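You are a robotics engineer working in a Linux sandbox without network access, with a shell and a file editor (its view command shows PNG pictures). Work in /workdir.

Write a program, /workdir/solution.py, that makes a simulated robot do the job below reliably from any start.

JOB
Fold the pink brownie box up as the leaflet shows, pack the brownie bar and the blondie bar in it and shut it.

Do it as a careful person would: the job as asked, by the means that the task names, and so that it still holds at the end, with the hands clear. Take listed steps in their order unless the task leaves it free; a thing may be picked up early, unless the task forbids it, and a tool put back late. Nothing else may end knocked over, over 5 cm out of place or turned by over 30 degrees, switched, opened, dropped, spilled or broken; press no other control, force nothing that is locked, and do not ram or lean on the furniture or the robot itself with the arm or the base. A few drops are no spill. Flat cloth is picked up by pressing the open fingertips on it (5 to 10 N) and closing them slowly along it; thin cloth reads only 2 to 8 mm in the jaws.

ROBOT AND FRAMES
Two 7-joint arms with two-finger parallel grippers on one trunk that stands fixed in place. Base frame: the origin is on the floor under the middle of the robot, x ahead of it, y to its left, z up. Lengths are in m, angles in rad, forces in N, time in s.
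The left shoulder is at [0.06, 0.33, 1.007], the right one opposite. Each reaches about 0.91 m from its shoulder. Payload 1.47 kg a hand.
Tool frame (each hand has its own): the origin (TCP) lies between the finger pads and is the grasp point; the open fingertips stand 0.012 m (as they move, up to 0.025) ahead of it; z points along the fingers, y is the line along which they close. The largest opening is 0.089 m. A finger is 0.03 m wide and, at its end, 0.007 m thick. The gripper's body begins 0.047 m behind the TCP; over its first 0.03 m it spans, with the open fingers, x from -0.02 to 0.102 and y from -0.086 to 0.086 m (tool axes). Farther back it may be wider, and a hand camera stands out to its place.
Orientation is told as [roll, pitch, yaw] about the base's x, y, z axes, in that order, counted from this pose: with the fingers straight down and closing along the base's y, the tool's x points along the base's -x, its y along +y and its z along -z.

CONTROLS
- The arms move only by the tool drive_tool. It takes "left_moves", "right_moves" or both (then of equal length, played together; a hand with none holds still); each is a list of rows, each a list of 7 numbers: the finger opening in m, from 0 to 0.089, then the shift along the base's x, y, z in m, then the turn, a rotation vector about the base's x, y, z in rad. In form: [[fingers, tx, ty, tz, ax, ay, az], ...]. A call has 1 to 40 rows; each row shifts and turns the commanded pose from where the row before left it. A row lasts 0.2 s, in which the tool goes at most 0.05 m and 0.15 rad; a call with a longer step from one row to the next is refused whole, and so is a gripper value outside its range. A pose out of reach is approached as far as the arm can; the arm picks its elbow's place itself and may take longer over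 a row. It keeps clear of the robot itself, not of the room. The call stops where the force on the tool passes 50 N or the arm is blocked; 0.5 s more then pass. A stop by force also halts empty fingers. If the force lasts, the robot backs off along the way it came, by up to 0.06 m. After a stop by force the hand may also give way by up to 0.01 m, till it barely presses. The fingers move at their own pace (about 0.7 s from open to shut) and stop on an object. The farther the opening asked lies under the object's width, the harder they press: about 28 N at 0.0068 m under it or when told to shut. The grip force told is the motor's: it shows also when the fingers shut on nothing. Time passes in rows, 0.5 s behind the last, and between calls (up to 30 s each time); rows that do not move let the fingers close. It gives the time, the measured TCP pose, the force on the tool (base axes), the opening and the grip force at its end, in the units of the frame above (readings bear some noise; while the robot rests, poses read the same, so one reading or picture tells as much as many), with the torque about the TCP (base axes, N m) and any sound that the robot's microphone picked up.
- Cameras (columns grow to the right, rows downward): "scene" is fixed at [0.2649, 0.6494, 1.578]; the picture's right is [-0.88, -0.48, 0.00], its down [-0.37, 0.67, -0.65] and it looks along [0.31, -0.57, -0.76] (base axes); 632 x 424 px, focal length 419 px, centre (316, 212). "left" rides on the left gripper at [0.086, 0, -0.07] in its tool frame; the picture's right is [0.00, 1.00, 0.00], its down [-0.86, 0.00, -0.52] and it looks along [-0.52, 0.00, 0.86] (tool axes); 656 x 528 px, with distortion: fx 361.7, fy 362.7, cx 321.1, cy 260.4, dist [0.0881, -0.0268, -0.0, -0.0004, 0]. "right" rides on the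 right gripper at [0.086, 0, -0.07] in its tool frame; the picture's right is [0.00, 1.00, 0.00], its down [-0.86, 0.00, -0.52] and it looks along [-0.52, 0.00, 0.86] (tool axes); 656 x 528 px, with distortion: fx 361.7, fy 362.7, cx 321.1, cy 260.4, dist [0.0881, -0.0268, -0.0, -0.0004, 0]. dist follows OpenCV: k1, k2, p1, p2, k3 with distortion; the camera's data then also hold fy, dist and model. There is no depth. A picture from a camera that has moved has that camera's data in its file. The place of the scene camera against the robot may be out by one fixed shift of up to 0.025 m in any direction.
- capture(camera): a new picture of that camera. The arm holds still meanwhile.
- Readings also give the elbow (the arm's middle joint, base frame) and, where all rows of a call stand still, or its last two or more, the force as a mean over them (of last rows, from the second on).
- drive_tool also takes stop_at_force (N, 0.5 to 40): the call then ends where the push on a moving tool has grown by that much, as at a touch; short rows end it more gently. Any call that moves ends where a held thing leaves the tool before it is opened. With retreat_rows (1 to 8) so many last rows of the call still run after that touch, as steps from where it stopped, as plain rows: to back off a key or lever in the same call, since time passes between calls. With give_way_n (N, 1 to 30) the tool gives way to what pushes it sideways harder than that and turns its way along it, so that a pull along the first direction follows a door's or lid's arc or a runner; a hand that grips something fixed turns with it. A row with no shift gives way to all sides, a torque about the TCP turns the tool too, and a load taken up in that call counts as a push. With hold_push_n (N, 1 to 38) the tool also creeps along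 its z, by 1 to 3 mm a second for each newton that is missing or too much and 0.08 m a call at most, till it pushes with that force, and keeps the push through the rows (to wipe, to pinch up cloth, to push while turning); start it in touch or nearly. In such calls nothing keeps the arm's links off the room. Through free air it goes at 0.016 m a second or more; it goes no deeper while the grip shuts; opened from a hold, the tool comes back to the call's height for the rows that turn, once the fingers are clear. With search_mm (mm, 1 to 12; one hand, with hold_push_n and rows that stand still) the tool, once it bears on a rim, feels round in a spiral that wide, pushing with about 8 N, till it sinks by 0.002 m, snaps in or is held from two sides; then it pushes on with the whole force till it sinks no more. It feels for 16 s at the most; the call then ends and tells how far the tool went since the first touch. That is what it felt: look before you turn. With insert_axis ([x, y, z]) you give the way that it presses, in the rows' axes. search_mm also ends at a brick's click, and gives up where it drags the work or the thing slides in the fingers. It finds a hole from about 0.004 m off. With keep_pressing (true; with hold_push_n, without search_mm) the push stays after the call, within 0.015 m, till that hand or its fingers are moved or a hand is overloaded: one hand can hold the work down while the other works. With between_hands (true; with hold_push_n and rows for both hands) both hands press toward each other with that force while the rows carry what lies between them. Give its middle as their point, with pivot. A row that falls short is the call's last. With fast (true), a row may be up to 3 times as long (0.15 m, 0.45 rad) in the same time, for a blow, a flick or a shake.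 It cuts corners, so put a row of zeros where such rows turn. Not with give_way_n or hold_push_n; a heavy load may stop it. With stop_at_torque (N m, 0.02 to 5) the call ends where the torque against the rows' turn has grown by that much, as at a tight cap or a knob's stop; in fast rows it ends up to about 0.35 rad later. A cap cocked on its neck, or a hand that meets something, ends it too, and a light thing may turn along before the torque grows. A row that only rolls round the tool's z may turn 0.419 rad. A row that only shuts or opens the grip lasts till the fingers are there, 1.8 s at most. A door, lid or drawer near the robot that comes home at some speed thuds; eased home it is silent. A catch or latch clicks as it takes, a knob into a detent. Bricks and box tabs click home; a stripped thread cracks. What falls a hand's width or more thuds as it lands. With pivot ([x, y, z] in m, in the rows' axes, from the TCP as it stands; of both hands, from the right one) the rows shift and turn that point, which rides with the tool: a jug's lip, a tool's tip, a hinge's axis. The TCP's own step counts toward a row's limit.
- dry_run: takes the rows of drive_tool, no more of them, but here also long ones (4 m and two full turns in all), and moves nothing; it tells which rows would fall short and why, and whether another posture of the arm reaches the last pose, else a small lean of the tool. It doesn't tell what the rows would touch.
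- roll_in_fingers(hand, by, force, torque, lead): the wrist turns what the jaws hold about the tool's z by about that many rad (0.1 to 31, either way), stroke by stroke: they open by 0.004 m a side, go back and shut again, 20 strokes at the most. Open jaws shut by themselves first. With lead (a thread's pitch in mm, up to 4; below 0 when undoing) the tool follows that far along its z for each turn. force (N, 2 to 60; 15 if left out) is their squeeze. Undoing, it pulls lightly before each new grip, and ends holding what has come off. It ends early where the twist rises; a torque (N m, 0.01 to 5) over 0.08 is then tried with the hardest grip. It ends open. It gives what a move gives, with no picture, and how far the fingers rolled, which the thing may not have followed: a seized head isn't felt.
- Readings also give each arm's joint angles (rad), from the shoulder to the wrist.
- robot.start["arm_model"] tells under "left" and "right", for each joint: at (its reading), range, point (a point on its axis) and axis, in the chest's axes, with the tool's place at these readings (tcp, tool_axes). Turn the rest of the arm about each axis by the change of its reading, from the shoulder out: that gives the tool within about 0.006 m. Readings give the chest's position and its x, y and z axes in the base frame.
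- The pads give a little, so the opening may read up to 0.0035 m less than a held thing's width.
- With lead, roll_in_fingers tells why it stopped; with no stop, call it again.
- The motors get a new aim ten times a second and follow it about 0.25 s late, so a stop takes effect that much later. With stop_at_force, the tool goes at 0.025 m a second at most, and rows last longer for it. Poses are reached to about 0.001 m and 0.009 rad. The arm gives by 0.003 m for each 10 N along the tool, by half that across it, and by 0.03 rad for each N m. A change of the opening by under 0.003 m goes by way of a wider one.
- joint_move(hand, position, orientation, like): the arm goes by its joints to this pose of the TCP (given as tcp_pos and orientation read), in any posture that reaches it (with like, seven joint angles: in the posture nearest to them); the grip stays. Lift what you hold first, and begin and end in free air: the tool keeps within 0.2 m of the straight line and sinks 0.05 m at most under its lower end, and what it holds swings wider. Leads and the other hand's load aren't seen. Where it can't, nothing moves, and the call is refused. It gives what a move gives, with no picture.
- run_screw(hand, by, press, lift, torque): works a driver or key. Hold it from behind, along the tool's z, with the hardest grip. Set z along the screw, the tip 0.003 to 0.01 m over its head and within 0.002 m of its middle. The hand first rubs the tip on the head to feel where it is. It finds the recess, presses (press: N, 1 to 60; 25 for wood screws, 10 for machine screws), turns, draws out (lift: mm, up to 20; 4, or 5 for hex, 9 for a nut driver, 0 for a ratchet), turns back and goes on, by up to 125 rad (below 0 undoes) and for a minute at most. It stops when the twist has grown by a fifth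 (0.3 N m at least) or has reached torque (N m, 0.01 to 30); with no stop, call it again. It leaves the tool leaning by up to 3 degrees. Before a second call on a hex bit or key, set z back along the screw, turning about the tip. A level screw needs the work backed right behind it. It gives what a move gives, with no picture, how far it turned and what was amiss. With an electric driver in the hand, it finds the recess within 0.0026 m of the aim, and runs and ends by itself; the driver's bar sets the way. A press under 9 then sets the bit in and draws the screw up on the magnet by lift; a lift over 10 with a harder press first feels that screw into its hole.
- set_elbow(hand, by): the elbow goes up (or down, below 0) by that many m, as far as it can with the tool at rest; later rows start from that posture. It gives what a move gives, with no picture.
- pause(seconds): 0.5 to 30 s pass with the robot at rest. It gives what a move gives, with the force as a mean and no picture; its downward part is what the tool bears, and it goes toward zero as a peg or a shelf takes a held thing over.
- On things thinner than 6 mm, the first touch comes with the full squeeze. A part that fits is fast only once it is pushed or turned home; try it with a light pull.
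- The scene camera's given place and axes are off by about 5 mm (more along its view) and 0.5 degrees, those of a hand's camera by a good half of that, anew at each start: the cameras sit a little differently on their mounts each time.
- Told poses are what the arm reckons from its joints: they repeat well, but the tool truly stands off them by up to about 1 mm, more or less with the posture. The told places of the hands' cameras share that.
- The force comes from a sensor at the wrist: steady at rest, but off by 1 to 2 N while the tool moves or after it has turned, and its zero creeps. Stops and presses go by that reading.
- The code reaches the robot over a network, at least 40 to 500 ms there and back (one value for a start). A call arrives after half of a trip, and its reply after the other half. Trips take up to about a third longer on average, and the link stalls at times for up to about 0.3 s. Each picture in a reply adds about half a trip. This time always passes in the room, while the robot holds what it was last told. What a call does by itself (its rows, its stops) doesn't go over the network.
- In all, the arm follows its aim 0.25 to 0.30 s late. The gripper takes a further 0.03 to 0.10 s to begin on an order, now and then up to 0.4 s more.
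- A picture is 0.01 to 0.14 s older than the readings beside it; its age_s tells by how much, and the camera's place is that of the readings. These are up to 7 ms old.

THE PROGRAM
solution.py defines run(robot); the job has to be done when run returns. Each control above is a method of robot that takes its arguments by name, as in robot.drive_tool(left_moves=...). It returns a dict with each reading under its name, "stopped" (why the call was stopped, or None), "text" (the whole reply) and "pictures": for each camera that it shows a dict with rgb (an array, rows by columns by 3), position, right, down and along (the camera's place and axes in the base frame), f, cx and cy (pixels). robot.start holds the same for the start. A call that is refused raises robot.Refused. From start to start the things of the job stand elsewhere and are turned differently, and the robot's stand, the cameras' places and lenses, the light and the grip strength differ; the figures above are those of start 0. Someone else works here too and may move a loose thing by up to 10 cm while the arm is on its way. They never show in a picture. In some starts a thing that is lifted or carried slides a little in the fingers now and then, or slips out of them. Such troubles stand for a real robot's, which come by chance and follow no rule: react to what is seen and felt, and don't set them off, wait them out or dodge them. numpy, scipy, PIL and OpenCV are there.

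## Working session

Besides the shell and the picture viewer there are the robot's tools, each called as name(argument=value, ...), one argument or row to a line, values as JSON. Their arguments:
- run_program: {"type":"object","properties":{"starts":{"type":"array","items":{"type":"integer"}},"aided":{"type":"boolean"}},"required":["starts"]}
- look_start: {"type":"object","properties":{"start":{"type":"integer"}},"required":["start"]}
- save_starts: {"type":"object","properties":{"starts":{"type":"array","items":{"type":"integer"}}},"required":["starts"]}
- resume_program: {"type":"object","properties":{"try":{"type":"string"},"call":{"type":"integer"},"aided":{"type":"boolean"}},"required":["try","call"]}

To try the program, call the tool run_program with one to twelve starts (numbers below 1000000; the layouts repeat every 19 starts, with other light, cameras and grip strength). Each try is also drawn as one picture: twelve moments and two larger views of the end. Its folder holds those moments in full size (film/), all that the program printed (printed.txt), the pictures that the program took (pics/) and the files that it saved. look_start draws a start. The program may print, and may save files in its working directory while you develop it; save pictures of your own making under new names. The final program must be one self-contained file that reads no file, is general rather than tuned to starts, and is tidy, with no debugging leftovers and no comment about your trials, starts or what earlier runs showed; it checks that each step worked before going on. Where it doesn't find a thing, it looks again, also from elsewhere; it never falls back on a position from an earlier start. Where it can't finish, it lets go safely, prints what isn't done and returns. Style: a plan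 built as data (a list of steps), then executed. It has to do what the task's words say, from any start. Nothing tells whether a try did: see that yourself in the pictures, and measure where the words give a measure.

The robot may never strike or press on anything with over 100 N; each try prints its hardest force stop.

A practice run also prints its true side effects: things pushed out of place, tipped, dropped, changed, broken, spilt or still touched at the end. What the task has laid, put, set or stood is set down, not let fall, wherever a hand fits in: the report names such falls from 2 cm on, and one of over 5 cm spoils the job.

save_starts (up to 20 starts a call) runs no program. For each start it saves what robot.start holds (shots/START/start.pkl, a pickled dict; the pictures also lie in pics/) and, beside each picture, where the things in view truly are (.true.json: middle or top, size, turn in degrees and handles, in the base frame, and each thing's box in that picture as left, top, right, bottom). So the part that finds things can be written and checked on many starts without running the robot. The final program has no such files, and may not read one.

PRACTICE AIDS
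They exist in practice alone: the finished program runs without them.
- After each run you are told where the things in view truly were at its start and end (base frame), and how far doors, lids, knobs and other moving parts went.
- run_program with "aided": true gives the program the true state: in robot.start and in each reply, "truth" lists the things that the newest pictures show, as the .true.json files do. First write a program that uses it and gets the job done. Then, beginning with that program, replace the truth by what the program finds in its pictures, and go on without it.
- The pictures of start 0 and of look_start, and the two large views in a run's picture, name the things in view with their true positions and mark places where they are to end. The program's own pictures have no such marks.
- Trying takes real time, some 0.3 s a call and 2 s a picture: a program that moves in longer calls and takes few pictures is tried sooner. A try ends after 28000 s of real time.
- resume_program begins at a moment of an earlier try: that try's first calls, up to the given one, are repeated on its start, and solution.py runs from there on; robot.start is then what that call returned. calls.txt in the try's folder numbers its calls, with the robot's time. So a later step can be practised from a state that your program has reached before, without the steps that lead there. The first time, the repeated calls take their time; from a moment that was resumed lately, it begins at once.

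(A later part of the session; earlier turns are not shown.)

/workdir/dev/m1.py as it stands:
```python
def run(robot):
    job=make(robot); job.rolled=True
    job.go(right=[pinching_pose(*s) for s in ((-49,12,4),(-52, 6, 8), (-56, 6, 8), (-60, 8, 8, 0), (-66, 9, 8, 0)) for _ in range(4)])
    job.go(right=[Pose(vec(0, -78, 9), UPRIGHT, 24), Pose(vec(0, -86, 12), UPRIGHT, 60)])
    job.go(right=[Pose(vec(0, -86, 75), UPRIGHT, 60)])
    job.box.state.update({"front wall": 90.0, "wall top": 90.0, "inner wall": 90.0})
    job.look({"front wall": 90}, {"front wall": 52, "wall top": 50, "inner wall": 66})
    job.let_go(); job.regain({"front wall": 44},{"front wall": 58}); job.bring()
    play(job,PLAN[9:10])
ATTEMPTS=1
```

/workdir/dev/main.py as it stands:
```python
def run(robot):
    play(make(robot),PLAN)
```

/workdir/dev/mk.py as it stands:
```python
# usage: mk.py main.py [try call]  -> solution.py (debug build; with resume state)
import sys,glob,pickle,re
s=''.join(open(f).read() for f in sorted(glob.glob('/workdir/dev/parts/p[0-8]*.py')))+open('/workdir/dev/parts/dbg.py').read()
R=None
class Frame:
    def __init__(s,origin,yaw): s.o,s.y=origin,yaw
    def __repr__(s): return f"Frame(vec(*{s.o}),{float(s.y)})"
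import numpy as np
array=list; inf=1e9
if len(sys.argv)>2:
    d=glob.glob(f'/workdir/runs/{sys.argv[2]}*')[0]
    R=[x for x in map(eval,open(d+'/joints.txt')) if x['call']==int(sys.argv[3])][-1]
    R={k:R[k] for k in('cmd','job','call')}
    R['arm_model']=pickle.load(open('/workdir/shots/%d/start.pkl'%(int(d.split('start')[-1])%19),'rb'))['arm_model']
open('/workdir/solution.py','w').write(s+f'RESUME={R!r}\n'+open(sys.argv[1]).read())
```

```bash
cd /workdir; cat dev/parts/p2_vision.py
```

```text
# ---------------------------------------------------------------- the things

CARD = 2.8
HALF = CARD / 2
BAR_LENGTH, BAR_HEIGHT = 100.0, 20.0
BAR_WIDTHS = {"brownie": 43.0, "blondie": 46.0}
SLAB = vec(130, 190, 6)
SIDES = {-1: "near", 1: "far"}
ENDS = {-1: "front", 1: "back"}


@dataclass
class Part:
    """A panel of the flat blank. The box's frame is at the middle of its floor, with y toward the lid."""
    parent: str
    hinge: np.ndarray
    outward: np.ndarray
    outline: list


def blank_parts():
    def mirrored(points):
        return [(-x, y) for x, y in reversed(points)]

    def whole(*half):
        return list(half) + mirrored(half)
    parts = {
        "floor": Part("", 0 * Y, Y, whole((76.3, -81.5), (76.3, 81.5))),
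        "front wall": Part("floor", -81.5 * Y, -Y, whole((76.7, -129.4), (76.7, -81.5))),
        "wall top": Part("front wall", -129.4 * Y, -Y, whole((73.7, -136.2), (73.7, -129.4))),
        "inner wall": Part("wall top", -136.2 * Y, -Y, whole((24, -181.8), (27, -184.8), (56.8, -184.8), (59.8, -181.8),
                                                             (70.7, -181.8), (73.7, -136.2))),
        "back wall": Part("floor", 81.5 * Y, Y, whole((75, 81.5), (75, 129.6))),
        "lid": Part("back wall", 129.6 * Y, Y, whole((72, 129.6), (72, 282.8))),
        "flap": Part("lid", 282.3 * Y, Y, whole((67.4, 282.8), (55.2, 322.9))),
    }
    for side, name in SIDES.items():
        placed = list if side > 0 else mirrored
        parts[name + " side"] = Part("floor", 76.3 * side * X, side * X,
                                     placed([(76.3, -78), (124.3, -78), (124.3, 78), (76.3, 78)]))
        parts[name + " front ear"] = Part(name + " side", -78 * Y, -Y,
                                          placed([(79.5, -137.5), (112.4, -137.5), (122.4, -117.5), (122.4, -78), (79.5, -78)]))
        parts[name + " back ear"] = Part(name + " side", 78 * Y, Y,
                                         placed([(79.5, 78), (122.4, 78), (122.4, 114.2), (112.4, 134.2), (79.5, 134.2)]))
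        parts[name + " wing"] = Part("lid", 71.8 * side * X, side * X,
                                     placed([(72, 132.3), (92, 147.3), (104.3, 165), (112, 180.3), (112, 260.8), (72, 276.8)]))
    return parts


class Thing:
    """Flat faces of one colour. The state holds the place (mm), the turn and the hinge angles (degrees)."""

    def __init__(self, name, parts, faces):
        self.name, self.parts = name, parts
        self.state = dict.fromkeys(["x", "y", "z", "yaw", "pitch", "roll", *parts], 0.0)
        self.faces, points, owners = [], [], []
        for part, corners in faces:
            first = len(points)
            for start, end in zip(corners, np.roll(corners, -1, axis=0)):
                points += list(np.linspace(start, end, int(np.linalg.norm(end - start) / 6) + 1, endpoint=False))
            self.faces.append(np.arange(first, len(points)))
            owners += [list(parts).index(part)] * (len(points) - first)
        self.flat, self.owners = np.array(points), np.array(owners)
        self.following = np.concatenate([np.roll(face, -1) for face in self.faces])

    @property
    def frame(self):
        return Frame(vec(*(self.state[axis] for axis in "xyz")), self.state["yaw"])

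    def points(self, **changes):
        """The points round all faces, in the base frame."""
        state = {**self.state, **changes}
        attitude = Rotation.from_euler("xyz", [state["roll"], state["pitch"], state["yaw"]], degrees=True)
        placed = {"": (attitude.as_matrix(), vec(*(state[axis] for axis in "xyz")))}
        for name, part in self.parts.items():
            (rot, shift), hinge = placed[part.parent], part.hinge + HALF * Z
            own = cv2.Rodrigues(np.radians(state[name]) * vec(part.outward[1], -part.outward[0], 0))[0]
            placed[name] = rot @ own, shift + rot @ (hinge - own @ hinge)
        rots, shifts = (np.array(column)[self.owners] for column in zip(*(placed[name] for name in self.parts)))
        return np.einsum("nij,nj->ni", rots, self.flat) + shifts


def layer(outline, height):
    return np.array([(x, y, height) for x, y in outline], float)


def make_box():
    parts = blank_parts()
    return Thing("box", parts, [(name, face) for name, part in parts.items()
                                for face in (layer(part.outline, CARD), layer(part.outline, 0)[::-1])])


def make_bar(name):
    outline = np.array([(1, -1), (1, 1), (-1, 1), (-1, -1)]) * vec(BAR_LENGTH, BAR_WIDTHS[name]) / 2
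    top, foot = layer(outline, BAR_HEIGHT / 2), layer(outline, -BAR_HEIGHT / 2)
    faces = [top, foot[::-1]] + [np.array([foot[k - 1], foot[k], top[k], top[k - 1]]) for k in range(4)]
    return Thing(name, {"body": Part("", 0 * Y, Y, list(outline))}, [("body", face) for face in faces])


# ---------------------------------------------------------------- seeing

def ramp(values, low, high):
    return np.clip((values - low) / (high - low), 0, 1)


def sample(image, pixels):
    pixels = np.clip(pixels, -99, 9999).astype(np.float32)
    return cv2.remap(image, pixels[..., 0], pixels[..., 1], cv2.INTER_LINEAR)


def fill(shape, polygons):
    mask = np.zeros(shape, np.float32)
    for polygon in polygons:
        if len(polygon) > 2:
            cv2.fillPoly(mask, [np.round(np.clip(polygon, -2e4, 2e4) * 8).astype(np.int32)], 1.0, shift=3)
    return mask


@dataclass
class Camera:
    """What is learnt of a camera: how it sits on its mount (mm, degrees) and its colour cast."""
    mount: np.ndarray = field(default_factory=lambda: np.zeros(6))
    white: np.ndarray = None


class View:
    """One picture, with the places of the arms' links that may hide things in it."""
    NEAREST = 15.0
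    LINK_RADIUS = 90.0

    def __init__(self, camera, picture, links):
        self.camera, self.links = camera, links
        self.position = vec(*picture["position"]) * 1e3
        self.axes = np.array([picture["right"], picture["down"], picture["along"]], float)
        self.focal = vec(picture["f"], picture.get("fy", picture["f"]))
        self.centre = vec(picture["cx"], picture["cy"])
        self.distortion = vec(*picture.get("dist", (0, 0)))
        rgb = cv2.GaussianBlur(np.asarray(picture["rgb"], np.float32), (0, 0), 0.8)
        if camera.white is None:
            grey = rgb[np.ptp(rgb, axis=2) < 0.25 * rgb.max(axis=2)]
            camera.white = np.median(grey[grey[:, 1] >= np.percentile(grey[:, 1], 60)], axis=0)
        rgb /= camera.white
        self.red, green, blue = cv2.split(rgb / np.float32(np.percentile(rgb[::4, ::4, 0], 85)))
        self.shape, self.colours = self.red.shape, (self.red, green, blue)
        self.cache = {}

    def project(self, points):
        """The pixels of the points, and the mm that a pixel spans at each."""
        local = (points - self.position) @ self.axes.T - self.camera.mount[:3]
        local = local @ cv2.Rodrigues(np.radians(self.camera.mount[3:]))[0]
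        flat = local[..., :2] / np.maximum(local[..., 2:], 1.0)
        square = np.minimum(np.sum(flat ** 2, axis=-1, keepdims=True), 1.7)
        stretch = 1 + square * (self.distortion[0] + square * self.distortion[1])
        return self.centre + self.focal * flat * stretch, local[..., 2] / self.focal[0]

    def maps(self, name):
        """For the thing of that name: a picture in which its edges stand out, and the evidence,
        which is 1 on its colour, -1 where something else is plainly seen and 0 where it may be hidden."""
        if name not in self.cache:
            red, green, blue = self.colours
            total = red + green + blue + 0.02
            magenta, warmth = (red + blue - 2 * green) / total, (red - blue) / total
            plain = ramp(red, 0.35, 0.5)
            if name == "box":
                contrast, like = 2 * red + blue - 3 * green, ramp(magenta, 0.05, 0.1) * ramp(red, 0.28, 0.38)
            elif name == "blondie":
                contrast, like = green - blue, ramp(warmth, 0.14, 0.22) * ramp(magenta, 0.07, 0.03) * ramp(red, 0.3, 0.5)
            else:
                contrast = -red - 4 * magenta
                like = (ramp((red - green) / total, 0.04, 0.065) * ramp(magenta, 0.11, 0.08)
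                        * ramp((green - blue) / total, 0.11, 0.08) * ramp(red, 0.85, 0.7))
            if name != "box":
                like = cv2.morphologyEx(cv2.medianBlur(like, 3), cv2.MORPH_CLOSE, np.ones((7, 7)))
                plain = np.maximum(plain, ramp(magenta, 0.11, 0.13))
            for pixel, scale in zip(*self.project(self.links)):
                if scale * self.focal[0] > self.LINK_RADIUS:
                    cv2.circle(plain, tuple(int(value) for value in pixel), int(self.LINK_RADIUS / scale), 0.0, -1)
            self.cache[name] = contrast, like - (1 - like) * plain
        return self.cache[name]

    def silhouette(self, thing, points):
        """The mask of the thing's faces that look toward the camera, and those faces."""
        pixels, scale = self.project(points)
        turning = np.sum(np.cross(points - self.position, points[thing.following] - self.position)
                         * (points[np.concatenate([face * 0 + face[0] for face in thing.faces])] - self.position), axis=1)
        faces = [face[scale[face] * self.focal[0] > self.NEAREST] for face in thing.faces if turning[face].sum() < 0]
        return fill(self.shape, [pixels[face] for face in faces]), faces

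    def agreement(self, thing, **changes):
        """The evidence that the thing covers in this state, in square mm."""
        scale = (self.position[2] - thing.state["z"]) / max(-self.axes[2, 2], 0.5) / self.focal[0]
        return np.sum(self.silhouette(thing, thing.points(**changes))[0] * self.maps(thing.name)[1]) * scale ** 2

    def edges(self, thing, reach):
        """Seeks the thing's outline within reach (mm). Gives a function for how far the outline is off
        the edges found (mm), their weights, and the number of places where an edge should have been seen."""
        points, (contrast, evidence) = thing.points(), self.maps(thing.name)
        mask, faces = self.silhouette(thing, points)
        pixels, scale = self.project(points)
        chosen = np.concatenate(faces + [[0]])
        along = pixels[thing.following[chosen]] - pixels[chosen]
        middle, scale = pixels[chosen] + along / 2, np.maximum(scale[chosen], 0.05)
        normal = along[:, ::-1] * (-1, 1) / (np.linalg.norm(along, axis=1, keepdims=True) + 1e-9)

        def across(image, offsets):
            return sample(image, middle[:, None] + offsets[..., None] * normal[:, None])
        beside = np.maximum(2.5, 2.5 / scale)[:, None] * vec(-1, 1, 2)
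        outline = np.all(np.abs(across(mask + 1, beside) - (2, 1, 1)) < 0.2, axis=1)
        offsets = np.maximum(0.6, reach / scale / 20)[:, None] * np.arange(-25, 26)
        like, level = np.maximum(across(evidence, offsets), 0), across(contrast, offsets)
        fall = np.maximum(level[:, 4:-6] - level[:, 6:-4], 0)
        offsets, step = offsets[:, 5:-5], like[:, :-10] - like[:, 10:]
        merit = fall * (step > 0.5) * np.maximum(0, 1 - (offsets / (1 + 1.2 * reach / scale[:, None])) ** 2)
        peak = fall ** 2 * (np.abs(np.arange(41) - merit.argmax(axis=1)[:, None]) <= 3) + 1e-12
        found = middle + normal * (np.sum(peak * offsets, axis=1) / peak.sum(axis=1))[:, None]
        hit = outline & (merit.max(axis=1) > 0)
        due = hit | outline & np.all(np.abs(across(evidence, beside * 1.5)) > 0.6, axis=1)

        def misses(now):
            places = self.project((now[chosen[hit]] + now[thing.following[chosen[hit]]]) / 2)[0]
            return np.sum((places - found[hit]) * normal[hit], axis=1) * scale[hit]
        misses.debug = chosen[hit], found[hit], middle[due & ~hit]
        return misses, 1 / (4 + 2 * scale[hit] ** 2), due.sum()


def fit(thing, views, spreads, reaches, cameras=()):
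    """Lays the thing's outline on the edges in the views, by changing the parts of its state named in spreads
    and the mounts of the cameras (each given with its spread in mm). Gives for each view the number of places
    where outline and edge meet and the number where they should."""
    free = [(thing.state, key, spread) for key, spread in spreads.items()]
    free += [(camera.mount, k, spread if k < 3 else 0.7) for camera, spread in cameras for k in range(6)]
    gone = np.zeros(len(free))
    for reach in reaches:
        finders, weights, due = zip(*(view.edges(thing, reach) for view in views))

        def misses():
            points = thing.points()
            return np.concatenate([finder(points) for finder in finders])
        base, slopes, step = misses(), [], np.zeros(len(free))
        for values, key, spread in free:
            values[key] += 0.01 * spread
            slopes.append((misses() - base) / 0.01)
            values[key] -= 0.01 * spread
        slopes = np.array(slopes)
        for width in reach * vec(2, 1, 0.7, 0.5, 0.5, 0.5):
            weighted = slopes * np.concatenate(weights) / (1 + ((base + step @ slopes) / width) ** 2) ** 2
            step = -np.linalg.solve(weighted @ slopes.T + np.eye(len(free)), weighted @ base + gone)
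        gone += step
        for (values, key, spread), change in zip(free, step):
            values[key] += change * spread
    return np.array([np.sum(np.abs(finder(thing.points())) < 2.5) for finder in finders]), np.array(due)


def ground(centre, span, cell):
    """A level grid round the centre; its columns run along x and its rows along y."""
    steps = np.arange(-(span // cell), span // cell + 1) * cell
    return centre + steps[None, :, None] * X + steps[:, None, None] * Y


def search(thing, views, span, turns, cell=4.0):
    """Tries every place within the span and every one of the turns. Gives the best score,
    which is about 1 for each view with the whole thing in it, and that state."""
    origin, best = thing.frame.origin, (-np.inf, None)
    size = int((np.linalg.norm(thing.points() - origin, axis=1).max() + 30) // cell)
    places = ground(origin, span, cell)
    plane = ground(origin, span + size * cell, cell)
    floors = [sample(view.maps(thing.name)[1], view.project(plane)[0]) for view in views]
    for by in turns:
        points = thing.points(yaw=thing.state["yaw"] + by)
        score = -0.02 * np.tanh(np.linalg.norm(places - origin, axis=2) / 10 + abs(by) / 3)
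        for view, floor in zip(views, floors):
            rays = points - view.position
            cast = view.position + rays * (origin[2] - view.position[2]) / np.minimum(rays[:, 2:], -5)
            inside = fill((2 * size + 1,) * 2, [(cast[face] - origin)[:, :2] / cell + size for face in thing.faces])
            ring = cv2.dilate(inside, np.ones((7, 7))) - inside
            template = 0.6 * inside / (inside.sum() + 1) - 0.4 * ring / (ring.sum() + 1)
            score += cv2.matchTemplate(floor, template.astype(np.float32), cv2.TM_CCORR)
        if score.max() > best[0]:
            x, y, z = places.reshape(-1, 3)[score.argmax()]
            best = score.max(), {"x": x, "y": y, "z": z, "yaw": thing.state["yaw"] + by}
    return best


def find_blank(box, view):
    """Places the flat blank from one view. The size at which it appears tells the table's height."""
    count, _, stats, middles = cv2.connectedComponentsWithStats((view.maps(box.name)[1] > 0.5).astype(np.uint8))
    if count < 2:
        return 0.0
    ray = np.append((middles[1 + stats[1:, cv2.CC_STAT_AREA].argmax()] - view.centre) / view.focal, 1) @ view.axes
    trials = []
    for height in range(600, 960, 30):
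        box.state.update(zip("xyz", view.position + ray * (height - view.position[2]) / min(ray[2], -0.1)), yaw=0.0)
        trials.append(search(box, [view], 200, range(-180, 180, 6), 8.0))
    score, state = max(trials, key=lambda trial: trial[0])
    box.state.update(state)
    fit(box, [view], {"x": 50, "y": 50, "z": 50, "yaw": 10}, (25, 15, 8, 4))
    return score


def calibrate(box, views, spreads):
    """Learns how a camera sits from its views of the flat blank; with spreads, the blank's place as well."""
    camera = views[0].camera
    if not spreads:
        seen = search(box, views, 70, [0])[1]
        camera.mount[:3] += views[0].axes @ (box.frame.origin - vec(*(seen[axis] for axis in "xyz")))
    met, due = fit(box, views, spreads, (25, 15, 8, 5, 3, 3), [(camera, 5 if spreads else 15)])
    if np.any(met < 0.7 * due) or met.sum() < 50:
        raise Trouble("the pictures of the blank do not agree")


def measure(box, views, part):
    """The angle of the part that agrees best with the views; where they can't tell, the one it is thought to have."""
    return max(range(0, 121, 6), key=lambda angle: sum(view.agreement(box, **{part: angle}) for view in views)
               - 10 * min(abs(angle - box.state[part]), 40))


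def track(box, views, *guesses):
    """Updates the box's place and measures the parts named in the guesses at their angles, the likeliest first.
    Tells whether the outline then fits the views."""
    before, trials = box.state, []
    for rank, guess in enumerate(guesses or ({},)):
        box.state = {**before, **guess}
        for place in ({}, search(box, views, 140, range(-24, 25, 4))[1]):
            box.state = {**before, **guess, **place}
            fit(box, views, {"x": 4, "y": 4, "yaw": 2}, (8,))
            for part in guess:
                box.state[part] = measure(box, views, part)
            spreads = {part: 6 if part in guess else 3 if box.state[part] > 10 else 0.5 for part in list(box.parts)[1:]}
            met, due = map(sum, fit(box, views, {"x": 3, "y": 3, "yaw": 1.5, **spreads}, (8, 5, 3, 3)))
            trials.append((2 * met - due - 8 * (rank > 0), met > max(45, 0.65 * due), box.state))
    _, fits, state = max(trials, key=lambda trial: trial[0])
    box.state = state if fits else before
    return fits


def find_bar(bar, views, span):
    """Seeks a bar within the span of where it was thought to be; tells whether it was found."""
    before = dict(bar.state)
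    score, state = search(bar, views, span, range(-90, 90, 15))
    bar.state.update(state)
    met, due = map(sum, fit(bar, views, {"x": 10, "y": 10, "yaw": 10}, (8, 5, 3)))
    if score > 0.45 and met > max(22, 0.4 * due):
        return True
    bar.state = before
    return False


def find_table_edge(box, views):
    """The x at which the dark floor gives way to the table."""
    plane = ground(box.frame.origin, 320, 2.0)[40:-40:4, :150]
    seen = np.max([sample(view.red, view.project(plane)[0]) for view in views], axis=0)
    rise = np.mean((seen[:, 4:] - seen[:, :-4]) * (seen[:, :-4] > 0.05) * (np.roll(seen, 3, axis=1)[:, :-4] > 0), axis=0)
    return plane[0, rise.argmax() + 2 if rise.max() > 0.08 else 0, 0]


def find_leaflet(box, views):
    """The least x of the leaflet's pink drawings, as seen against the table."""
    plane, least = ground(box.frame.origin + 280 * X, 280, 2.0), np.inf
    for view in views:
        blank = cv2.dilate(view.silhouette(box, box.points())[0], np.ones((15, 15)))
        marks = cv2.erode(view.maps(box.name)[1] * (1 - blank) * (view.red > 0.5), np.ones((4, 4)))
        least = np.min(plane[sample(marks, view.project(plane)[0]) > 0.9, 0], initial=least)
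    return least
```

```bash
cd /workdir/dev; cp -r parts parts_050; python3 mk.py m1.py 049_start6 121; python3 -c "import ast;ast.parse(open('/workdir/solution.py').read())"; cat lk.sh; cat brief.py
```

```text
# lk.sh run : compact lock log
awk '/^STEP 9/{p=1} /^STEP 10/{exit} p{print}' /workdir/runs/$1/log.txt | sed 's/^[0-9]* #[0-9]* [a-z_]* //; s/lF\[[^]]*\]//; s/ [LR]BE=[0-9]*//g; s/ BW=[-0-9]*//; s/r\[[^ ]* [^ ]* /z/; s/F\[[^ ]* [^ ]* /F/g; s/l\[[^]]*\]g[0-9]*/L/; s/SEE.*ERR/E/; s/\[(.*//' | tr -d "]'" | tr -s ' ' | tr '\n' '|'; echo
# brief.py run-glob : one line per step with worst vision error, angles, troubles
import sys,glob,re,numpy as np
for d in sorted(glob.glob(f'/workdir/runs/{sys.argv[1]}*')):
    o=d.split('/')[-1]
    for blk in open(d+'/log.txt').read().split('STEP ')[1:]:
        E=[list(map(float,m[0].split()))[:2]+[float(m[1])] for m in re.findall(r'(?:SEE|SURVEY).*?ERR\[(.*?)\](\S+)',blk)]
        A=dict(re.findall(r' ([A-Z]{2,3})=(-?\d+)',blk)); o+=f" |{blk.split()[0]}:"
        if E:
            w=max(E,key=lambda e:np.hypot(e[0],e[1])+3*abs(e[2]))
            if np.hypot(w[0],w[1])+3*abs(w[2])>2.5 or blk[0]=='0': o+='(%g,%g,%g)'%tuple(w)
        o+=''.join(k+v for k,v in A.items() if len(A)<4)+''.join(' !'+t[:50] for t in re.findall(r'TROUBLE (.*)',blk))+'T'*blk.count('USED TRUTH')
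    print(o)
```

resume_program(
  try="049_start6",
  call=121,
  aided=true,
)

```text
start 6: the program ran to its end; ended at 298 s after 45 calls; force stops 0; side effects: none; picture: runs/051_start6/film.png
truly, at the start (base frame, m): pink brownie box middle [0.65, 0.122, 0.785], turned 11.0 degrees; brownie bar middle [0.602, -0.159, 0.8], turned -93.0 degrees; pink brownie box inside top [0.649, 0.124, 0.787], turned 11.0 degrees; blondie bar middle [0.692, -0.163, 0.8], turned -93.0 degrees; pink brownie box left back ear middle [0.531, 0.206, 0.785], turned to 0.0 degrees (shut 90.0, open 0.0); pink brownie box left side middle [0.551, 0.103, 0.785], turned to -0.0 degrees (shut 90.0, open 0.0); pink brownie box left lid wing middle [0.52, 0.31, 0.785], turned to 0.0 degrees (shut 90.0, open 0.0); pink brownie box back wall middle [0.629, 0.226, 0.785], turned to -0.0 degrees (shut 90.0, open 0.0); pink brownie box lid middle [0.61, 0.325, 0.785], turned to 0.0 degrees (shut 90.0, open 0.0); pink brownie box left front ear middle [0.572, -0.003, 0.785], turned to -0.0 degrees (shut 90.0, open 0.0); pink brownie box lid flap middle [0.591, 0.419, 0.785], turned to 0.0 degrees (shut 90.0, open 0.0); pink brownie box front wall middle [0.67, 0.018, 0.785], turned to -0.0 degrees (shut 90.0, open 0.0); pink brownie box right back ear middle [0.728, 0.245, 0.785], turned to 0.0 degrees (shut 90.0, open 0.0); pink brownie box wall top middle [0.675, -0.009, 0.785], turned to -0.0 degrees (shut 90.0, open 0.0); pink brownie box right lid wing middle [0.698, 0.345, 0.785], turned to 0.0 degrees (shut 90.0, open 0.0); pink brownie box right side middle [0.748, 0.141, 0.785], turned to -0.0 degrees (shut 90.0, open 0.0)
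truly, at the end (base frame, m): pink brownie box middle [0.495, 0.151, 0.785], turned -6.0 degrees; brownie bar middle [0.602, -0.159, 0.8], turned -93.0 degrees; pink brownie box inside top [0.495, 0.152, 0.787], turned -6.0 degrees; blondie bar middle [0.692, -0.163, 0.8], turned -93.0 degrees; pink brownie box wall top middle [0.487, 0.072, 0.833], turned to 89.8 degrees (shut 90.0, open 0.0); pink brownie box inner wall middle [0.487, 0.076, 0.809], turned to 89.4 degrees (shut 90.0, open 0.0); pink brownie box front wall middle [0.486, 0.069, 0.809], turned to 89.4 degrees (shut 90.0, open 0.0); pink brownie box left front ear middle [0.439, 0.077, 0.809], turned to 89.6 degrees (shut 90.0, open 0.0); pink brownie box right front ear middle [0.534, 0.068, 0.809], turned to 89.6 degrees (shut 90.0, open 0.0); pink brownie box right back ear middle [0.552, 0.222, 0.809], turned to 92.4 degrees (shut 90.0, open 0.0); pink brownie box left back ear middle [0.453, 0.232, 0.809], turned to 92.8 degrees (shut 90.0, open 0.0); pink brownie box right side middle [0.571, 0.143, 0.809], turned to 89.2 degrees (shut 90.0, open 0.0); pink brownie box left side middle [0.418, 0.158, 0.809], turned to 89.2 degrees (shut 90.0, open 0.0); pink brownie box back wall middle [0.505, 0.256, 0.785], turned to 0.2 degrees (shut 90.0, open 0.0); pink brownie box lid middle [0.516, 0.356, 0.785], turned to -0.2 degrees (shut 90.0, open 0.0); pink brownie box right lid wing middle [0.606, 0.35, 0.785], turned to 0.2 degrees (shut 90.0, open 0.0)
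truly, parts that move: pink brownie box left back ear turns from 90 (shut) to 0 (open) degrees: 0 at the start, -0.1 to 162.4 on the way, 92.8 at the end; pink brownie box left side turns from 90 (shut) to 0 (open) degrees: -0 at the start, -0 to 134.1 on the way, 89.2 at the end; pink brownie box left lid wing turns from 90 (shut) to 0 (open) degrees: 0 at the start, 0 to 0.4 on the way, 0.3 at the end; pink brownie box back wall turns from 90 (shut) to 0 (open) degrees: -0 at the start, -0.1 to 1 on the way, 0.2 at the end; pink brownie box lid turns from 90 (shut) to 0 (open) degrees: 0 at the start, -0.3 to 0.1 on the way, -0.2 at the end; pink brownie box left front ear turns from 90 (shut) to 0 (open) degrees: -0 at the start, -0.2 to 162.7 on the way, 89.6 at the end; pink brownie box lid flap turns from 90 (shut) to 0 (open) degrees: 0 at the start, 0 to 0.2 on the way, 0.2 at the end; pink brownie box front wall turns from 90 (shut) to 0 (open) degrees: -0 at the start, -0 to 90.6 on the way, 89.4 at the end
done
```

```bash
cd /workdir; head -12 runs/051_start6/log.txt | cut -c1-200; sh dev/lk.sh 051_start6
```

```text
242 #122 run r[1.8 -77.9 10.9]g13 F[1 -4 2] lF[-2 2 12] LS=90 RS=90 LFE=90 RFE=90 LBE=93 RBE=92 FW=90 WT=73 IW=107
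244 #123 run r[0.3 -84.8 12.2]g60 F[0 0 -0] lF[-2 2 12] WT=77 IW=102
245 #124 run r[-0.3 -85.7 75.3]g60 F[0 -0 0] lF[-2 2 12]
  SEE at[494.1 149.6 783.8]-5.8 ERR[-0.7 -1.7  0. ]-0.2 {'front wall': 87}  [(330, 357), (330, 357), (310, 332), (310, 332)]
250 #128 let_go l[0.2 35.4 6.4]g0 F[-2 -0 3]
251 #129 let_go r[-0.7 -85.9 74.9]g60 F[0 0 0]
253 #130 rise l[-0.5 35 109.7]g0 F[-3 -2 1] r[-1.7 -86.6 110.6]g60 F[1 1 -0] WT=79 IW=100
254 #131 park r[-20.2 -130.2 169.9]g60 F[0 0 -0]
258 #133 park l[-0 169.9 224.9]g60 F[-2 -2 1]
  SEE at[493.5 149.3 783.8]-6.0 ERR[-1.4 -0.7  0. ]-0.2 {'front wall': 90}  [(521, 541), (521, 541), (525, 549), (525, 549)]
STEP 9 roll the inner wall over and lock it
263 #138 hold l[0.4 35.3 70.2]g0 F[-2 -2 1]
STEP 9 roll the inner wall over and lock it|L F1| E[-1.4 -0.7 0. -0.2 {} |L F22|z55.4g56 F0 heard: click, click|z21g41 F0 |z13g29 F-0 |z12.9g36 F-0 |z8.4g36 F0 |z8.8g32 F0 |z8.3g14 F1 WT=81|z9.9g13 F0 |z10.4g11 F-1 |z7.9g9 F-3 |z7.9g9 F3 |z7.9g9 F11 |z7.4g11 F12 |z6.5g14 F12 |z11.3g60 F-0 IW=97|z74.7g60 F-1 | E[-0.9 -1.9 0. 0.0 {} |z50g0 F29 WT=89 IW=90|L F0 z80.7g0 F-0| E[-1.3 -0.9 0. -0.2 {front wall: 88} |DONE done|
```

```bash
cd /workdir; python3 dev/mk.py dev/main.py
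```

```text
(no output)
```

run_program(
  starts=[19,26,28,32,33,31,35,36,24,30],
  aided=true,
)

```text
start 19: the program ran to its end; ended at 519 s after 308 calls; force stops 0; side effects: none; picture: runs/052_start19/film.png
truly, at the start (base frame, m): pink brownie box middle [0.536, 0.169, 0.785], turned -7.0 degrees; brownie bar middle [0.742, -0.132, 0.8], turned 88.0 degrees; pink brownie box inside top [0.537, 0.171, 0.787], turned -7.0 degrees; blondie bar middle [0.652, -0.13, 0.8], turned 88.0 degrees; pink brownie box left side middle [0.437, 0.182, 0.785], turned to -0.0 degrees (shut 90.0, open 0.0); pink brownie box left front ear middle [0.423, 0.075, 0.785], turned to -0.0 degrees (shut 90.0, open 0.0); pink brownie box left back ear middle [0.45, 0.286, 0.785], turned to 0.0 degrees (shut 90.0, open 0.0); pink brownie box front wall middle [0.523, 0.064, 0.785], turned to -0.0 degrees (shut 90.0, open 0.0); pink brownie box back wall middle [0.55, 0.274, 0.785], turned to -0.0 degrees (shut 90.0, open 0.0); pink brownie box wall top middle [0.52, 0.037, 0.785], turned to -0.0 degrees (shut 90.0, open 0.0); pink brownie box inner wall middle [0.516, 0.01, 0.785], turned to 0.0 degrees (shut 90.0, open 0.0); pink brownie box right side middle [0.636, 0.157, 0.785], turned to -0.0 degrees (shut 90.0, open 0.0); pink brownie box left lid wing middle [0.473, 0.388, 0.785], turned to 0.0 degrees (shut 90.0, open 0.0); pink brownie box right front ear middle [0.623, 0.05, 0.785], turned to -0.0 degrees (shut 90.0, open 0.0); pink brownie box right back ear middle [0.649, 0.261, 0.785], turned to 0.0 degrees (shut 90.0, open 0.0); pink brownie box lid middle [0.562, 0.374, 0.785], turned to 0.0 degrees (shut 90.0, open 0.0)
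truly, at the end (base frame, m): pink brownie box middle [0.496, 0.093, 0.785], turned -3.0 degrees; pink brownie box inside top [0.496, 0.095, 0.787], turned -3.0 degrees; pink brownie box wall top middle [0.493, 0.015, 0.833], turned to 88.0 degrees (shut 90.0, open 0.0); pink brownie box front wall middle [0.492, 0.012, 0.809], turned to 89.4 degrees (shut 90.0, open 0.0); pink brownie box lid flap middle [0.493, 0.022, 0.812], turned to 91.3 degrees (shut 90.0, open 0.0); pink brownie box left front ear middle [0.445, 0.017, 0.809], turned to 89.6 degrees (shut 90.0, open 0.0); pink brownie box inner wall middle [0.493, 0.019, 0.81], turned to 91.1 degrees (shut 90.0, open 0.0); pink brownie box lid middle [0.496, 0.098, 0.832], turned to 90.0 degrees (shut 90.0, open 0.0); pink brownie box left lid wing middle [0.424, 0.098, 0.814], turned to 87.7 degrees (shut 90.0, open 0.0); pink brownie box left side middle [0.419, 0.097, 0.809], turned to 89.2 degrees (shut 90.0, open 0.0); pink brownie box right lid wing middle [0.569, 0.092, 0.814], turned to 87.7 degrees (shut 90.0, open 0.0); pink brownie box right side middle [0.573, 0.09, 0.809], turned to 89.2 degrees (shut 90.0, open 0.0); pink brownie box back wall middle [0.5, 0.175, 0.809], turned to 90.6 degrees (shut 90.0, open 0.0); serving slab middle [0.697, -0.131, 0.787], turned 88.0 degrees
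truly, parts that move: pink brownie box left side turns from 90 (shut) to 0 (open) degrees: -0 at the start, -0 to 134.2 on the way, 89.2 at the end; pink brownie box left front ear turns from 90 (shut) to 0 (open) degrees: -0 at the start, -0.3 to 159.8 on the way, 89.6 at the end; pink brownie box left back ear turns from 90 (shut) to 0 (open) degrees: 0 at the start, -0.1 to 162.5 on the way, 92.6 at the end; pink brownie box front wall turns from 90 (shut) to 0 (open) degrees: -0 at the start, -0.1 to 90.6 on the way, 89.4 at the end; pink brownie box back wall turns from 90 (shut) to 0 (open) degrees: -0 at the start, -0.1 to 90.6 on the way, 90.6 at the end; pink brownie box wall top turns from 90 (shut) to 0 (open) degrees: -0 at the start, -0 to 98.3 on the way, 88 at the end; pink brownie box inner wall turns from 90 (shut) to 0 (open) degrees: 0 at the start, 0 to 110.8 on the way, 91.1 at the end; pink brownie box right side turns from 90 (shut) to 0 (open) degrees: -0 at the start, -0 to 134.6 on the way, 89.2 at the end
done

start 26: the program ran to its end; ended at 479 s after 308 calls; force stops 0; side effects: none; picture: runs/052_start26/film.png
truly, at the start (base frame, m): pink brownie box middle [0.491, 0.127, 0.785], turned -8.0 degrees; brownie bar middle [0.466, -0.186, 0.8], turned 94.0 degrees; pink brownie box inside top [0.492, 0.129, 0.787], turned -8.0 degrees; blondie bar middle [0.376, -0.192, 0.8], turned 94.0 degrees; serving slab middle [0.421, -0.189, 0.787], turned 94.0 degrees; pink brownie box inner wall middle [0.47, -0.032, 0.785], turned to 0.0 degrees (shut 90.0, open 0.0); pink brownie box wall top middle [0.474, -0.005, 0.785], turned to -0.0 degrees (shut 90.0, open 0.0); pink brownie box left side middle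 [0.392, 0.14, 0.785], turned to -0.0 degrees (shut 90.0, open 0.0); pink brownie box front wall middle [0.477, 0.022, 0.785], turned to -0.0 degrees (shut 90.0, open 0.0); pink brownie box left front ear middle [0.377, 0.034, 0.785], turned to -0.0 degrees (shut 90.0, open 0.0); pink brownie box left back ear middle [0.406, 0.245, 0.785], turned to 0.0 degrees (shut 90.0, open 0.0); pink brownie box right front ear middle [0.577, 0.007, 0.785], turned to -0.0 degrees (shut 90.0, open 0.0); pink brownie box back wall middle [0.506, 0.232, 0.785], turned to -0.0 degrees (shut 90.0, open 0.0); pink brownie box left lid wing middle [0.43, 0.346, 0.785], turned to 0.0 degrees (shut 90.0, open 0.0); pink brownie box lid middle [0.519, 0.331, 0.785], turned to 0.0 degrees (shut 90.0, open 0.0); pink brownie box right side middle [0.591, 0.113, 0.785], turned to -0.0 degrees (shut 90.0, open 0.0)
truly, at the end (base frame, m): pink brownie box middle [0.474, 0.093, 0.785], turned -2.0 degrees; pink brownie box inside top [0.474, 0.095, 0.787], turned -2.0 degrees; pink brownie box wall top middle [0.471, 0.015, 0.833], turned to 89.8 degrees (shut 90.0, open 0.0); pink brownie box front wall middle [0.471, 0.011, 0.809], turned to 89.4 degrees (shut 90.0, open 0.0); pink brownie box left front ear middle [0.423, 0.017, 0.809], turned to 89.6 degrees (shut 90.0, open 0.0); pink brownie box lid flap middle [0.471, 0.022, 0.811], turned to 89.9 degrees (shut 90.0, open 0.0); pink brownie box inner wall middle [0.471, 0.019, 0.809], turned to 89.3 degrees (shut 90.0, open 0.0); pink brownie box lid middle [0.474, 0.098, 0.832], turned to 90.4 degrees (shut 90.0, open 0.0); pink brownie box left lid wing middle [0.401, 0.098, 0.813], turned to 87.7 degrees (shut 90.0, open 0.0);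 pink brownie box left side middle [0.397, 0.096, 0.809], turned to 89.2 degrees (shut 90.0, open 0.0); pink brownie box right lid wing middle [0.547, 0.092, 0.813], turned to 87.7 degrees (shut 90.0, open 0.0); pink brownie box right side middle [0.551, 0.09, 0.809], turned to 89.2 degrees (shut 90.0, open 0.0); pink brownie box back wall middle [0.477, 0.174, 0.809], turned to 90.5 degrees (shut 90.0, open 0.0); serving slab middle [0.421, -0.189, 0.787], turned 94.0 degrees; leaflet middle [0.758, 0.061, 0.916], turned -101.0 degrees
truly, parts that move: pink brownie box inner wall turns from 90 (shut) to 0 (open) degrees: 0 at the start, 0 to 107 on the way, 89.3 at the end; pink brownie box wall top turns from 90 (shut) to 0 (open) degrees: -0 at the start, -0 to 98.1 on the way, 89.8 at the end; pink brownie box left side turns from 90 (shut) to 0 (open) degrees: -0 at the start, -0 to 133.1 on the way, 89.2 at the end; pink brownie box front wall turns from 90 (shut) to 0 (open) degrees: -0 at the start, -0 to 90.6 on the way, 89.4 at the end; pink brownie box left front ear turns from 90 (shut) to 0 (open) degrees: -0 at the start, -0.1 to 163.4 on the way, 89.6 at the end; pink brownie box left back ear turns from 90 (shut) to 0 (open) degrees: 0 at the start, 0 to 161.1 on the way, 91.6 at the end; pink brownie box right front ear turns from 90 (shut) to 0 (open) degrees: -0 at the start, -1.9 to 156.5 on the way, 89.6 at the end; pink brownie box back wall turns from 90 (shut) to 0 (open) degrees: -0 at the start, -0.1 to 90.5 on the way, 90.5 at the end
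done

start 28: the program ran to its end; ended at 120 s after 75 calls; force stops 0; side effects: none; picture: runs/052_start28/film.png
truly, at the start (base frame, m): pink brownie box middle [0.369, 0.223, 0.785], turned 11.0 degrees; brownie bar middle [0.354, -0.059, 0.8], turned -77.0 degrees; pink brownie box inside top [0.369, 0.225, 0.787], turned 11.0 degrees; blondie bar middle [0.442, -0.039, 0.8], turned -77.0 degrees; pink brownie box right side middle [0.468, 0.242, 0.785], turned to -0.0 degrees (shut 90.0, open 0.0); pink brownie box right back ear middle [0.449, 0.345, 0.785], turned to 0.0 degrees (shut 90.0, open 0.0); pink brownie box back wall middle [0.35, 0.327, 0.785], turned to -0.0 degrees (shut 90.0, open 0.0); pink brownie box right front ear middle [0.488, 0.136, 0.785], turned to -0.0 degrees (shut 90.0, open 0.0); pink brownie box front wall middle [0.389, 0.119, 0.785], turned to -0.0 degrees (shut 90.0, open 0.0); serving slab middle [0.398, -0.049, 0.787], turned -77.0 degrees; pink brownie box right lid wing middle [0.42, 0.446, 0.785], turned to 0.0 degrees (shut 90.0, open 0.0); pink brownie box wall top middle [0.394, 0.092, 0.785], turned to -0.0 degrees (shut 90.0, open 0.0); pink brownie box lid middle [0.331, 0.426, 0.785], turned to 0.0 degrees (shut 90.0, open 0.0); pink brownie box left side middle [0.27, 0.205, 0.785], turned to -0.0 degrees (shut 90.0, open 0.0); pink brownie box left back ear middle [0.251, 0.308, 0.785], turned to 0.0 degrees (shut 90.0, open 0.0); pink brownie box inner wall middle [0.399, 0.066, 0.785], turned to 0.0 degrees (shut 90.0, open 0.0)
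truly, at the end (base frame, m): pink brownie box middle [0.369, 0.223, 0.785], turned 11.0 degrees; brownie bar middle [0.354, -0.059, 0.8], turned -77.0 degrees; pink brownie box inside top [0.369, 0.225, 0.787], turned 11.0 degrees; blondie bar middle [0.442, -0.039, 0.8], turned -77.0 degrees; serving slab middle [0.398, -0.049, 0.787], turned -77.0 degrees; pink brownie box right side middle [0.468, 0.242, 0.785], turned to -0.0 degrees (shut 90.0, open 0.0); pink brownie box back wall middle [0.35, 0.327, 0.785], turned to -0.0 degrees (shut 90.0, open 0.0); pink brownie box right back ear middle [0.449, 0.345, 0.785], turned to 0.0 degrees (shut 90.0, open 0.0); pink brownie box inner wall middle [0.399, 0.066, 0.785], turned to 0.0 degrees (shut 90.0, open 0.0); pink brownie box front wall middle [0.389, 0.119, 0.785], turned to -0.0 degrees (shut 90.0, open 0.0); pink brownie box right front ear middle [0.488, 0.136, 0.785], turned to -0.0 degrees (shut 90.0, open 0.0); pink brownie box wall top middle [0.394, 0.092, 0.785], turned to -0.0 degrees (shut 90.0, open 0.0); pink brownie box left side middle [0.27, 0.205, 0.785], turned to -0.0 degrees (shut 90.0, open 0.0); pink brownie box left back ear middle [0.251, 0.308, 0.785], turned to 0.0 degrees (shut 90.0, open 0.0); pink brownie box lid middle [0.331, 0.426, 0.785], turned to 0.0 degrees (shut 90.0, open 0.0); pink brownie box left front ear middle [0.29, 0.099, 0.785], turned to -0.0 degrees (shut 90.0, open 0.0)
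truly, parts that move: pink brownie box right side turns from 90 (shut) to 0 (open) degrees: -0 at the start, -0 to -0 on the way, -0 at the end; pink brownie box right back ear turns from 90 (shut) to 0 (open) degrees: 0 at the start, 0 to 0 on the way, 0 at the end; pink brownie box back wall turns from 90 (shut) to 0 (open) degrees: -0 at the start, -0 to -0 on the way, -0 at the end; pink brownie box right front ear turns from 90 (shut) to 0 (open) degrees: -0 at the start, -0 to -0 on the way, -0 at the end; pink brownie box front wall turns from 90 (shut) to 0 (open) degrees: -0 at the start, -0 to -0 on the way, -0 at the end; pink brownie box right lid wing turns from 90 (shut) to 0 (open) degrees: 0 at the start, 0 to 0 on the way, 0 at the end; pink brownie box wall top turns from 90 (shut) to 0 (open) degrees: -0 at the start, -0 to -0 on the way, -0 at the end; pink brownie box lid turns from 90 (shut) to 0 (open) degrees: 0 at the start, 0 to 0 on the way, 0 at the end
find the blank and the bars: the pictures of the blank do not agree
find the blank and the bars: the pictures of the blank do not agree
find the blank and the bars: the pictures of the blank do not agree
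find the blank and the bars: the pictures of the blank do not agree
Not done: find the blank and the bars

start 32: the program ran to its end; ended at 487 s after 306 calls; force stops 0; side effects: none; picture: runs/052_start32/film.png
truly, at the start (base frame, m): pink brownie box middle [0.618, 0.133, 0.785], turned -11.0 degrees; brownie bar middle [0.768, -0.073, 0.8], turned 156.0 degrees; pink brownie box inside top [0.619, 0.135, 0.787], turned -11.0 degrees; blondie bar middle [0.73, -0.155, 0.8], turned 156.0 degrees; pink brownie box left side middle [0.52, 0.153, 0.785], turned to -0.0 degrees (shut 90.0, open 0.0); pink brownie box left front ear middle [0.499, 0.047, 0.785], turned to -0.0 degrees (shut 90.0, open 0.0); pink brownie box left back ear middle [0.54, 0.256, 0.785], turned to 0.0 degrees (shut 90.0, open 0.0); pink brownie box front wall middle [0.598, 0.029, 0.785], turned to -0.0 degrees (shut 90.0, open 0.0); pink brownie box left lid wing middle [0.57, 0.356, 0.785], turned to 0.0 degrees (shut 90.0, open 0.0); pink brownie box back wall middle [0.639, 0.237, 0.785], turned to -0.0 degrees (shut 90.0, open 0.0); pink brownie box wall top middle [0.593, 0.003, 0.785], turned to -0.0 degrees (shut 90.0, open 0.0)
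truly, at the end (base frame, m): pink brownie box middle [0.539, 0.091, 0.785], turned -5.0 degrees; pink brownie box inside top [0.539, 0.093, 0.787], turned -5.0 degrees; pink brownie box wall top middle [0.533, 0.013, 0.833], turned to 92.9 degrees (shut 90.0, open 0.0); pink brownie box front wall middle [0.532, 0.009, 0.809], turned to 89.4 degrees (shut 90.0, open 0.0); pink brownie box inner wall middle [0.533, 0.016, 0.809], turned to 86.3 degrees (shut 90.0, open 0.0); pink brownie box left front ear middle [0.485, 0.017, 0.809], turned to 89.6 degrees (shut 90.0, open 0.0); pink brownie box lid flap middle [0.533, 0.02, 0.81], turned to 89.5 degrees (shut 90.0, open 0.0); pink brownie box lid middle [0.54, 0.095, 0.831], turned to 91.0 degrees (shut 90.0, open 0.0); pink brownie box left lid wing middle [0.467, 0.099, 0.813], turned to 87.7 degrees (shut 90.0, open 0.0); pink brownie box left side middle [0.463, 0.097, 0.809], turned to 89.5 degrees (shut 90.0, open 0.0); pink brownie box right lid wing middle [0.612, 0.087, 0.813], turned to 87.7 degrees (shut 90.0, open 0.0); pink brownie box right side middle [0.616, 0.085, 0.809], turned to 89.5 degrees (shut 90.0, open 0.0); pink brownie box back wall middle [0.546, 0.172, 0.809], turned to 90.5 degrees (shut 90.0, open 0.0); serving slab middle [0.749, -0.114, 0.787], turned 156.0 degrees
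truly, parts that move: pink brownie box left side turns from 90 (shut) to 0 (open) degrees: -0 at the start, -0 to 133.9 on the way, 89.5 at the end; pink brownie box left front ear turns from 90 (shut) to 0 (open) degrees: -0 at the start, -0.2 to 159.8 on the way, 89.6 at the end; pink brownie box left back ear turns from 90 (shut) to 0 (open) degrees: 0 at the start, -0.1 to 156.7 on the way, 90.1 at the end; pink brownie box front wall turns from 90 (shut) to 0 (open) degrees: -0 at the start, -0.1 to 90.6 on the way, 89.4 at the end; pink brownie box left lid wing turns from 90 (shut) to 0 (open) degrees: 0 at the start, 0 to 106 on the way, 87.7 at the end; pink brownie box back wall turns from 90 (shut) to 0 (open) degrees: -0 at the start, -0.1 to 90.6 on the way, 90.5 at the end; pink brownie box wall top turns from 90 (shut) to 0 (open) degrees: -0 at the start, -0 to 97.5 on the way, 92.9 at the end; pink brownie box lid turns from 90 (shut) to 0 (open) degrees: 0 at the start, -1.1 to 91 on the way, 91 at the end
done

start 33: the program ran to its end; ended at 579 s after 337 calls; force stops 0; side effects: none; picture: runs/052_start33/film.png
truly, at the start (base frame, m): pink brownie box middle [0.543, 0.181, 0.785], turned 39.0 degrees; brownie bar middle [0.497, -0.109, 0.8], turned -81.0 degrees; pink brownie box inside top [0.542, 0.182, 0.787], turned 39.0 degrees; blondie bar middle [0.586, -0.095, 0.8], turned -81.0 degrees; serving slab middle [0.541, -0.102, 0.787], turned -81.0 degrees; pink brownie box left front ear middle [0.533, 0.034, 0.785], turned to -0.0 degrees (shut 90.0, open 0.0); pink brownie box left lid wing middle [0.341, 0.286, 0.785], turned to 0.0 degrees (shut 90.0, open 0.0); pink brownie box left back ear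 middle [0.399, 0.199, 0.785], turned to 0.0 degrees (shut 90.0, open 0.0); pink brownie box lid middle [0.413, 0.341, 0.785], turned to -0.0 degrees (shut 90.0, open 0.0); pink brownie box back wall middle [0.476, 0.263, 0.785], turned to -0.0 degrees (shut 90.0, open 0.0); pink brownie box left side middle [0.465, 0.117, 0.785], turned to 0.0 degrees (shut 90.0, open 0.0); pink brownie box lid flap middle [0.352, 0.415, 0.785], turned to 0.0 degrees (shut 90.0, open 0.0); pink brownie box right lid wing middle [0.481, 0.401, 0.785], turned to 0.0 degrees (shut 90.0, open 0.0); pink brownie box inner wall middle [0.644, 0.057, 0.785], turned to -0.0 degrees (shut 90.0, open 0.0); pink brownie box wall top middle [0.627, 0.078, 0.785], turned to -0.0 degrees (shut 90.0, open 0.0); pink brownie box right back ear middle [0.555, 0.326, 0.785], turned to 0.0 degrees (shut 90.0, open 0.0)
truly, at the end (base frame, m): pink brownie box middle [0.493, 0.093, 0.785], turned -2.0 degrees; pink brownie box inside top [0.493, 0.095, 0.787], turned -2.0 degrees; pink brownie box wall top middle [0.49, 0.015, 0.833], turned to 88.7 degrees (shut 90.0, open 0.0); pink brownie box front wall middle [0.49, 0.012, 0.809], turned to 89.4 degrees (shut 90.0, open 0.0); pink brownie box left front ear middle [0.442, 0.017, 0.809], turned to 89.6 degrees (shut 90.0, open 0.0); pink brownie box lid flap middle [0.49, 0.023, 0.811], turned to 92.1 degrees (shut 90.0, open 0.0); pink brownie box inner wall middle [0.49, 0.019, 0.81], turned to 90.4 degrees (shut 90.0, open 0.0); pink brownie box lid middle [0.493, 0.098, 0.832], turned to 90.4 degrees (shut 90.0, open 0.0); serving slab middle [0.541, -0.102, 0.787], turned -81.0 degrees; pink brownie box left lid wing middle [0.42, 0.098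, 0.813], turned to 87.7 degrees (shut 90.0, open 0.0); pink brownie box left side middle [0.416, 0.096, 0.809], turned to 89.3 degrees (shut 90.0, open 0.0); pink brownie box right lid wing middle [0.566, 0.092, 0.813], turned to 87.7 degrees (shut 90.0, open 0.0); pink brownie box right side middle [0.57, 0.09, 0.809], turned to 89.3 degrees (shut 90.0, open 0.0); pink brownie box back wall middle [0.496, 0.175, 0.809], turned to 90.6 degrees (shut 90.0, open 0.0)
truly, parts that move: pink brownie box left front ear turns from 90 (shut) to 0 (open) degrees: -0 at the start, -0.1 to 159.5 on the way, 89.6 at the end; pink brownie box left lid wing turns from 90 (shut) to 0 (open) degrees: 0 at the start, 0 to 106.4 on the way, 87.7 at the end; pink brownie box left back ear turns from 90 (shut) to 0 (open) degrees: 0 at the start, 0 to 164.1 on the way, 93.8 at the end; pink brownie box lid turns from 90 (shut) to 0 (open) degrees: -0 at the start, -0.9 to 90.4 on the way, 90.4 at the end; pink brownie box back wall turns from 90 (shut) to 0 (open) degrees: -0 at the start, -0.2 to 90.6 on the way, 90.6 at the end; pink brownie box left side turns from 90 (shut) to 0 (open) degrees: 0 at the start, 0 to 133.5 on the way, 89.3 at the end; pink brownie box lid flap turns from 90 (shut) to 0 (open) degrees: 0 at the start, 0 to 157.1 on the way, 92.1 at the end; pink brownie box right lid wing turns from 90 (shut) to 0 (open) degrees: 0 at the start, 0 to 104.7 on the way, 87.7 at the end
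done

start 31: the program ran to its end; ended at 539 s after 335 calls; force stops 0; side effects: none; picture: runs/052_start31/film.png
truly, at the start (base frame, m): pink brownie box middle [0.383, 0.038, 0.785], turned -8.0 degrees; brownie bar middle [0.515, -0.253, 0.8], turned 84.0 degrees; pink brownie box inside top [0.383, 0.039, 0.787], turned -8.0 degrees; blondie bar middle [0.425, -0.243, 0.8], turned 84.0 degrees; serving slab middle [0.47, -0.248, 0.787], turned 84.0 degrees; pink brownie box back wall middle [0.398, 0.142, 0.785], turned to -0.0 degrees (shut 90.0, open 0.0); pink brownie box inner wall middle [0.361, -0.121, 0.785], turned to 0.0 degrees (shut 90.0, open 0.0); pink brownie box left side middle [0.283, 0.052, 0.785], turned to -0.0 degrees (shut 90.0, open 0.0); pink brownie box right side middle [0.483, 0.023, 0.785], turned to -0.0 degrees (shut 90.0, open 0.0); pink brownie box right front ear middle [0.468, -0.083, 0.785], turned to -0.0 degrees (shut 90.0, open 0.0); pink brownie box left back ear middle [0.298, 0.156, 0.785], turned to 0.0 degrees (shut 90.0, open 0.0); pink brownie box right back ear middle [0.497, 0.128, 0.785], turned to 0.0 degrees (shut 90.0, open 0.0); pink brownie box wall top middle [0.365, -0.094, 0.785], turned to -0.0 degrees (shut 90.0, open 0.0); pink brownie box front wall middle [0.368, -0.067, 0.785], turned to -0.0 degrees (shut 90.0, open 0.0); pink brownie box left front ear middle [0.269, -0.055, 0.785], turned to -0.0 degrees (shut 90.0, open 0.0); pink brownie box lid middle [0.412, 0.242, 0.785], turned to 0.0 degrees (shut 90.0, open 0.0)
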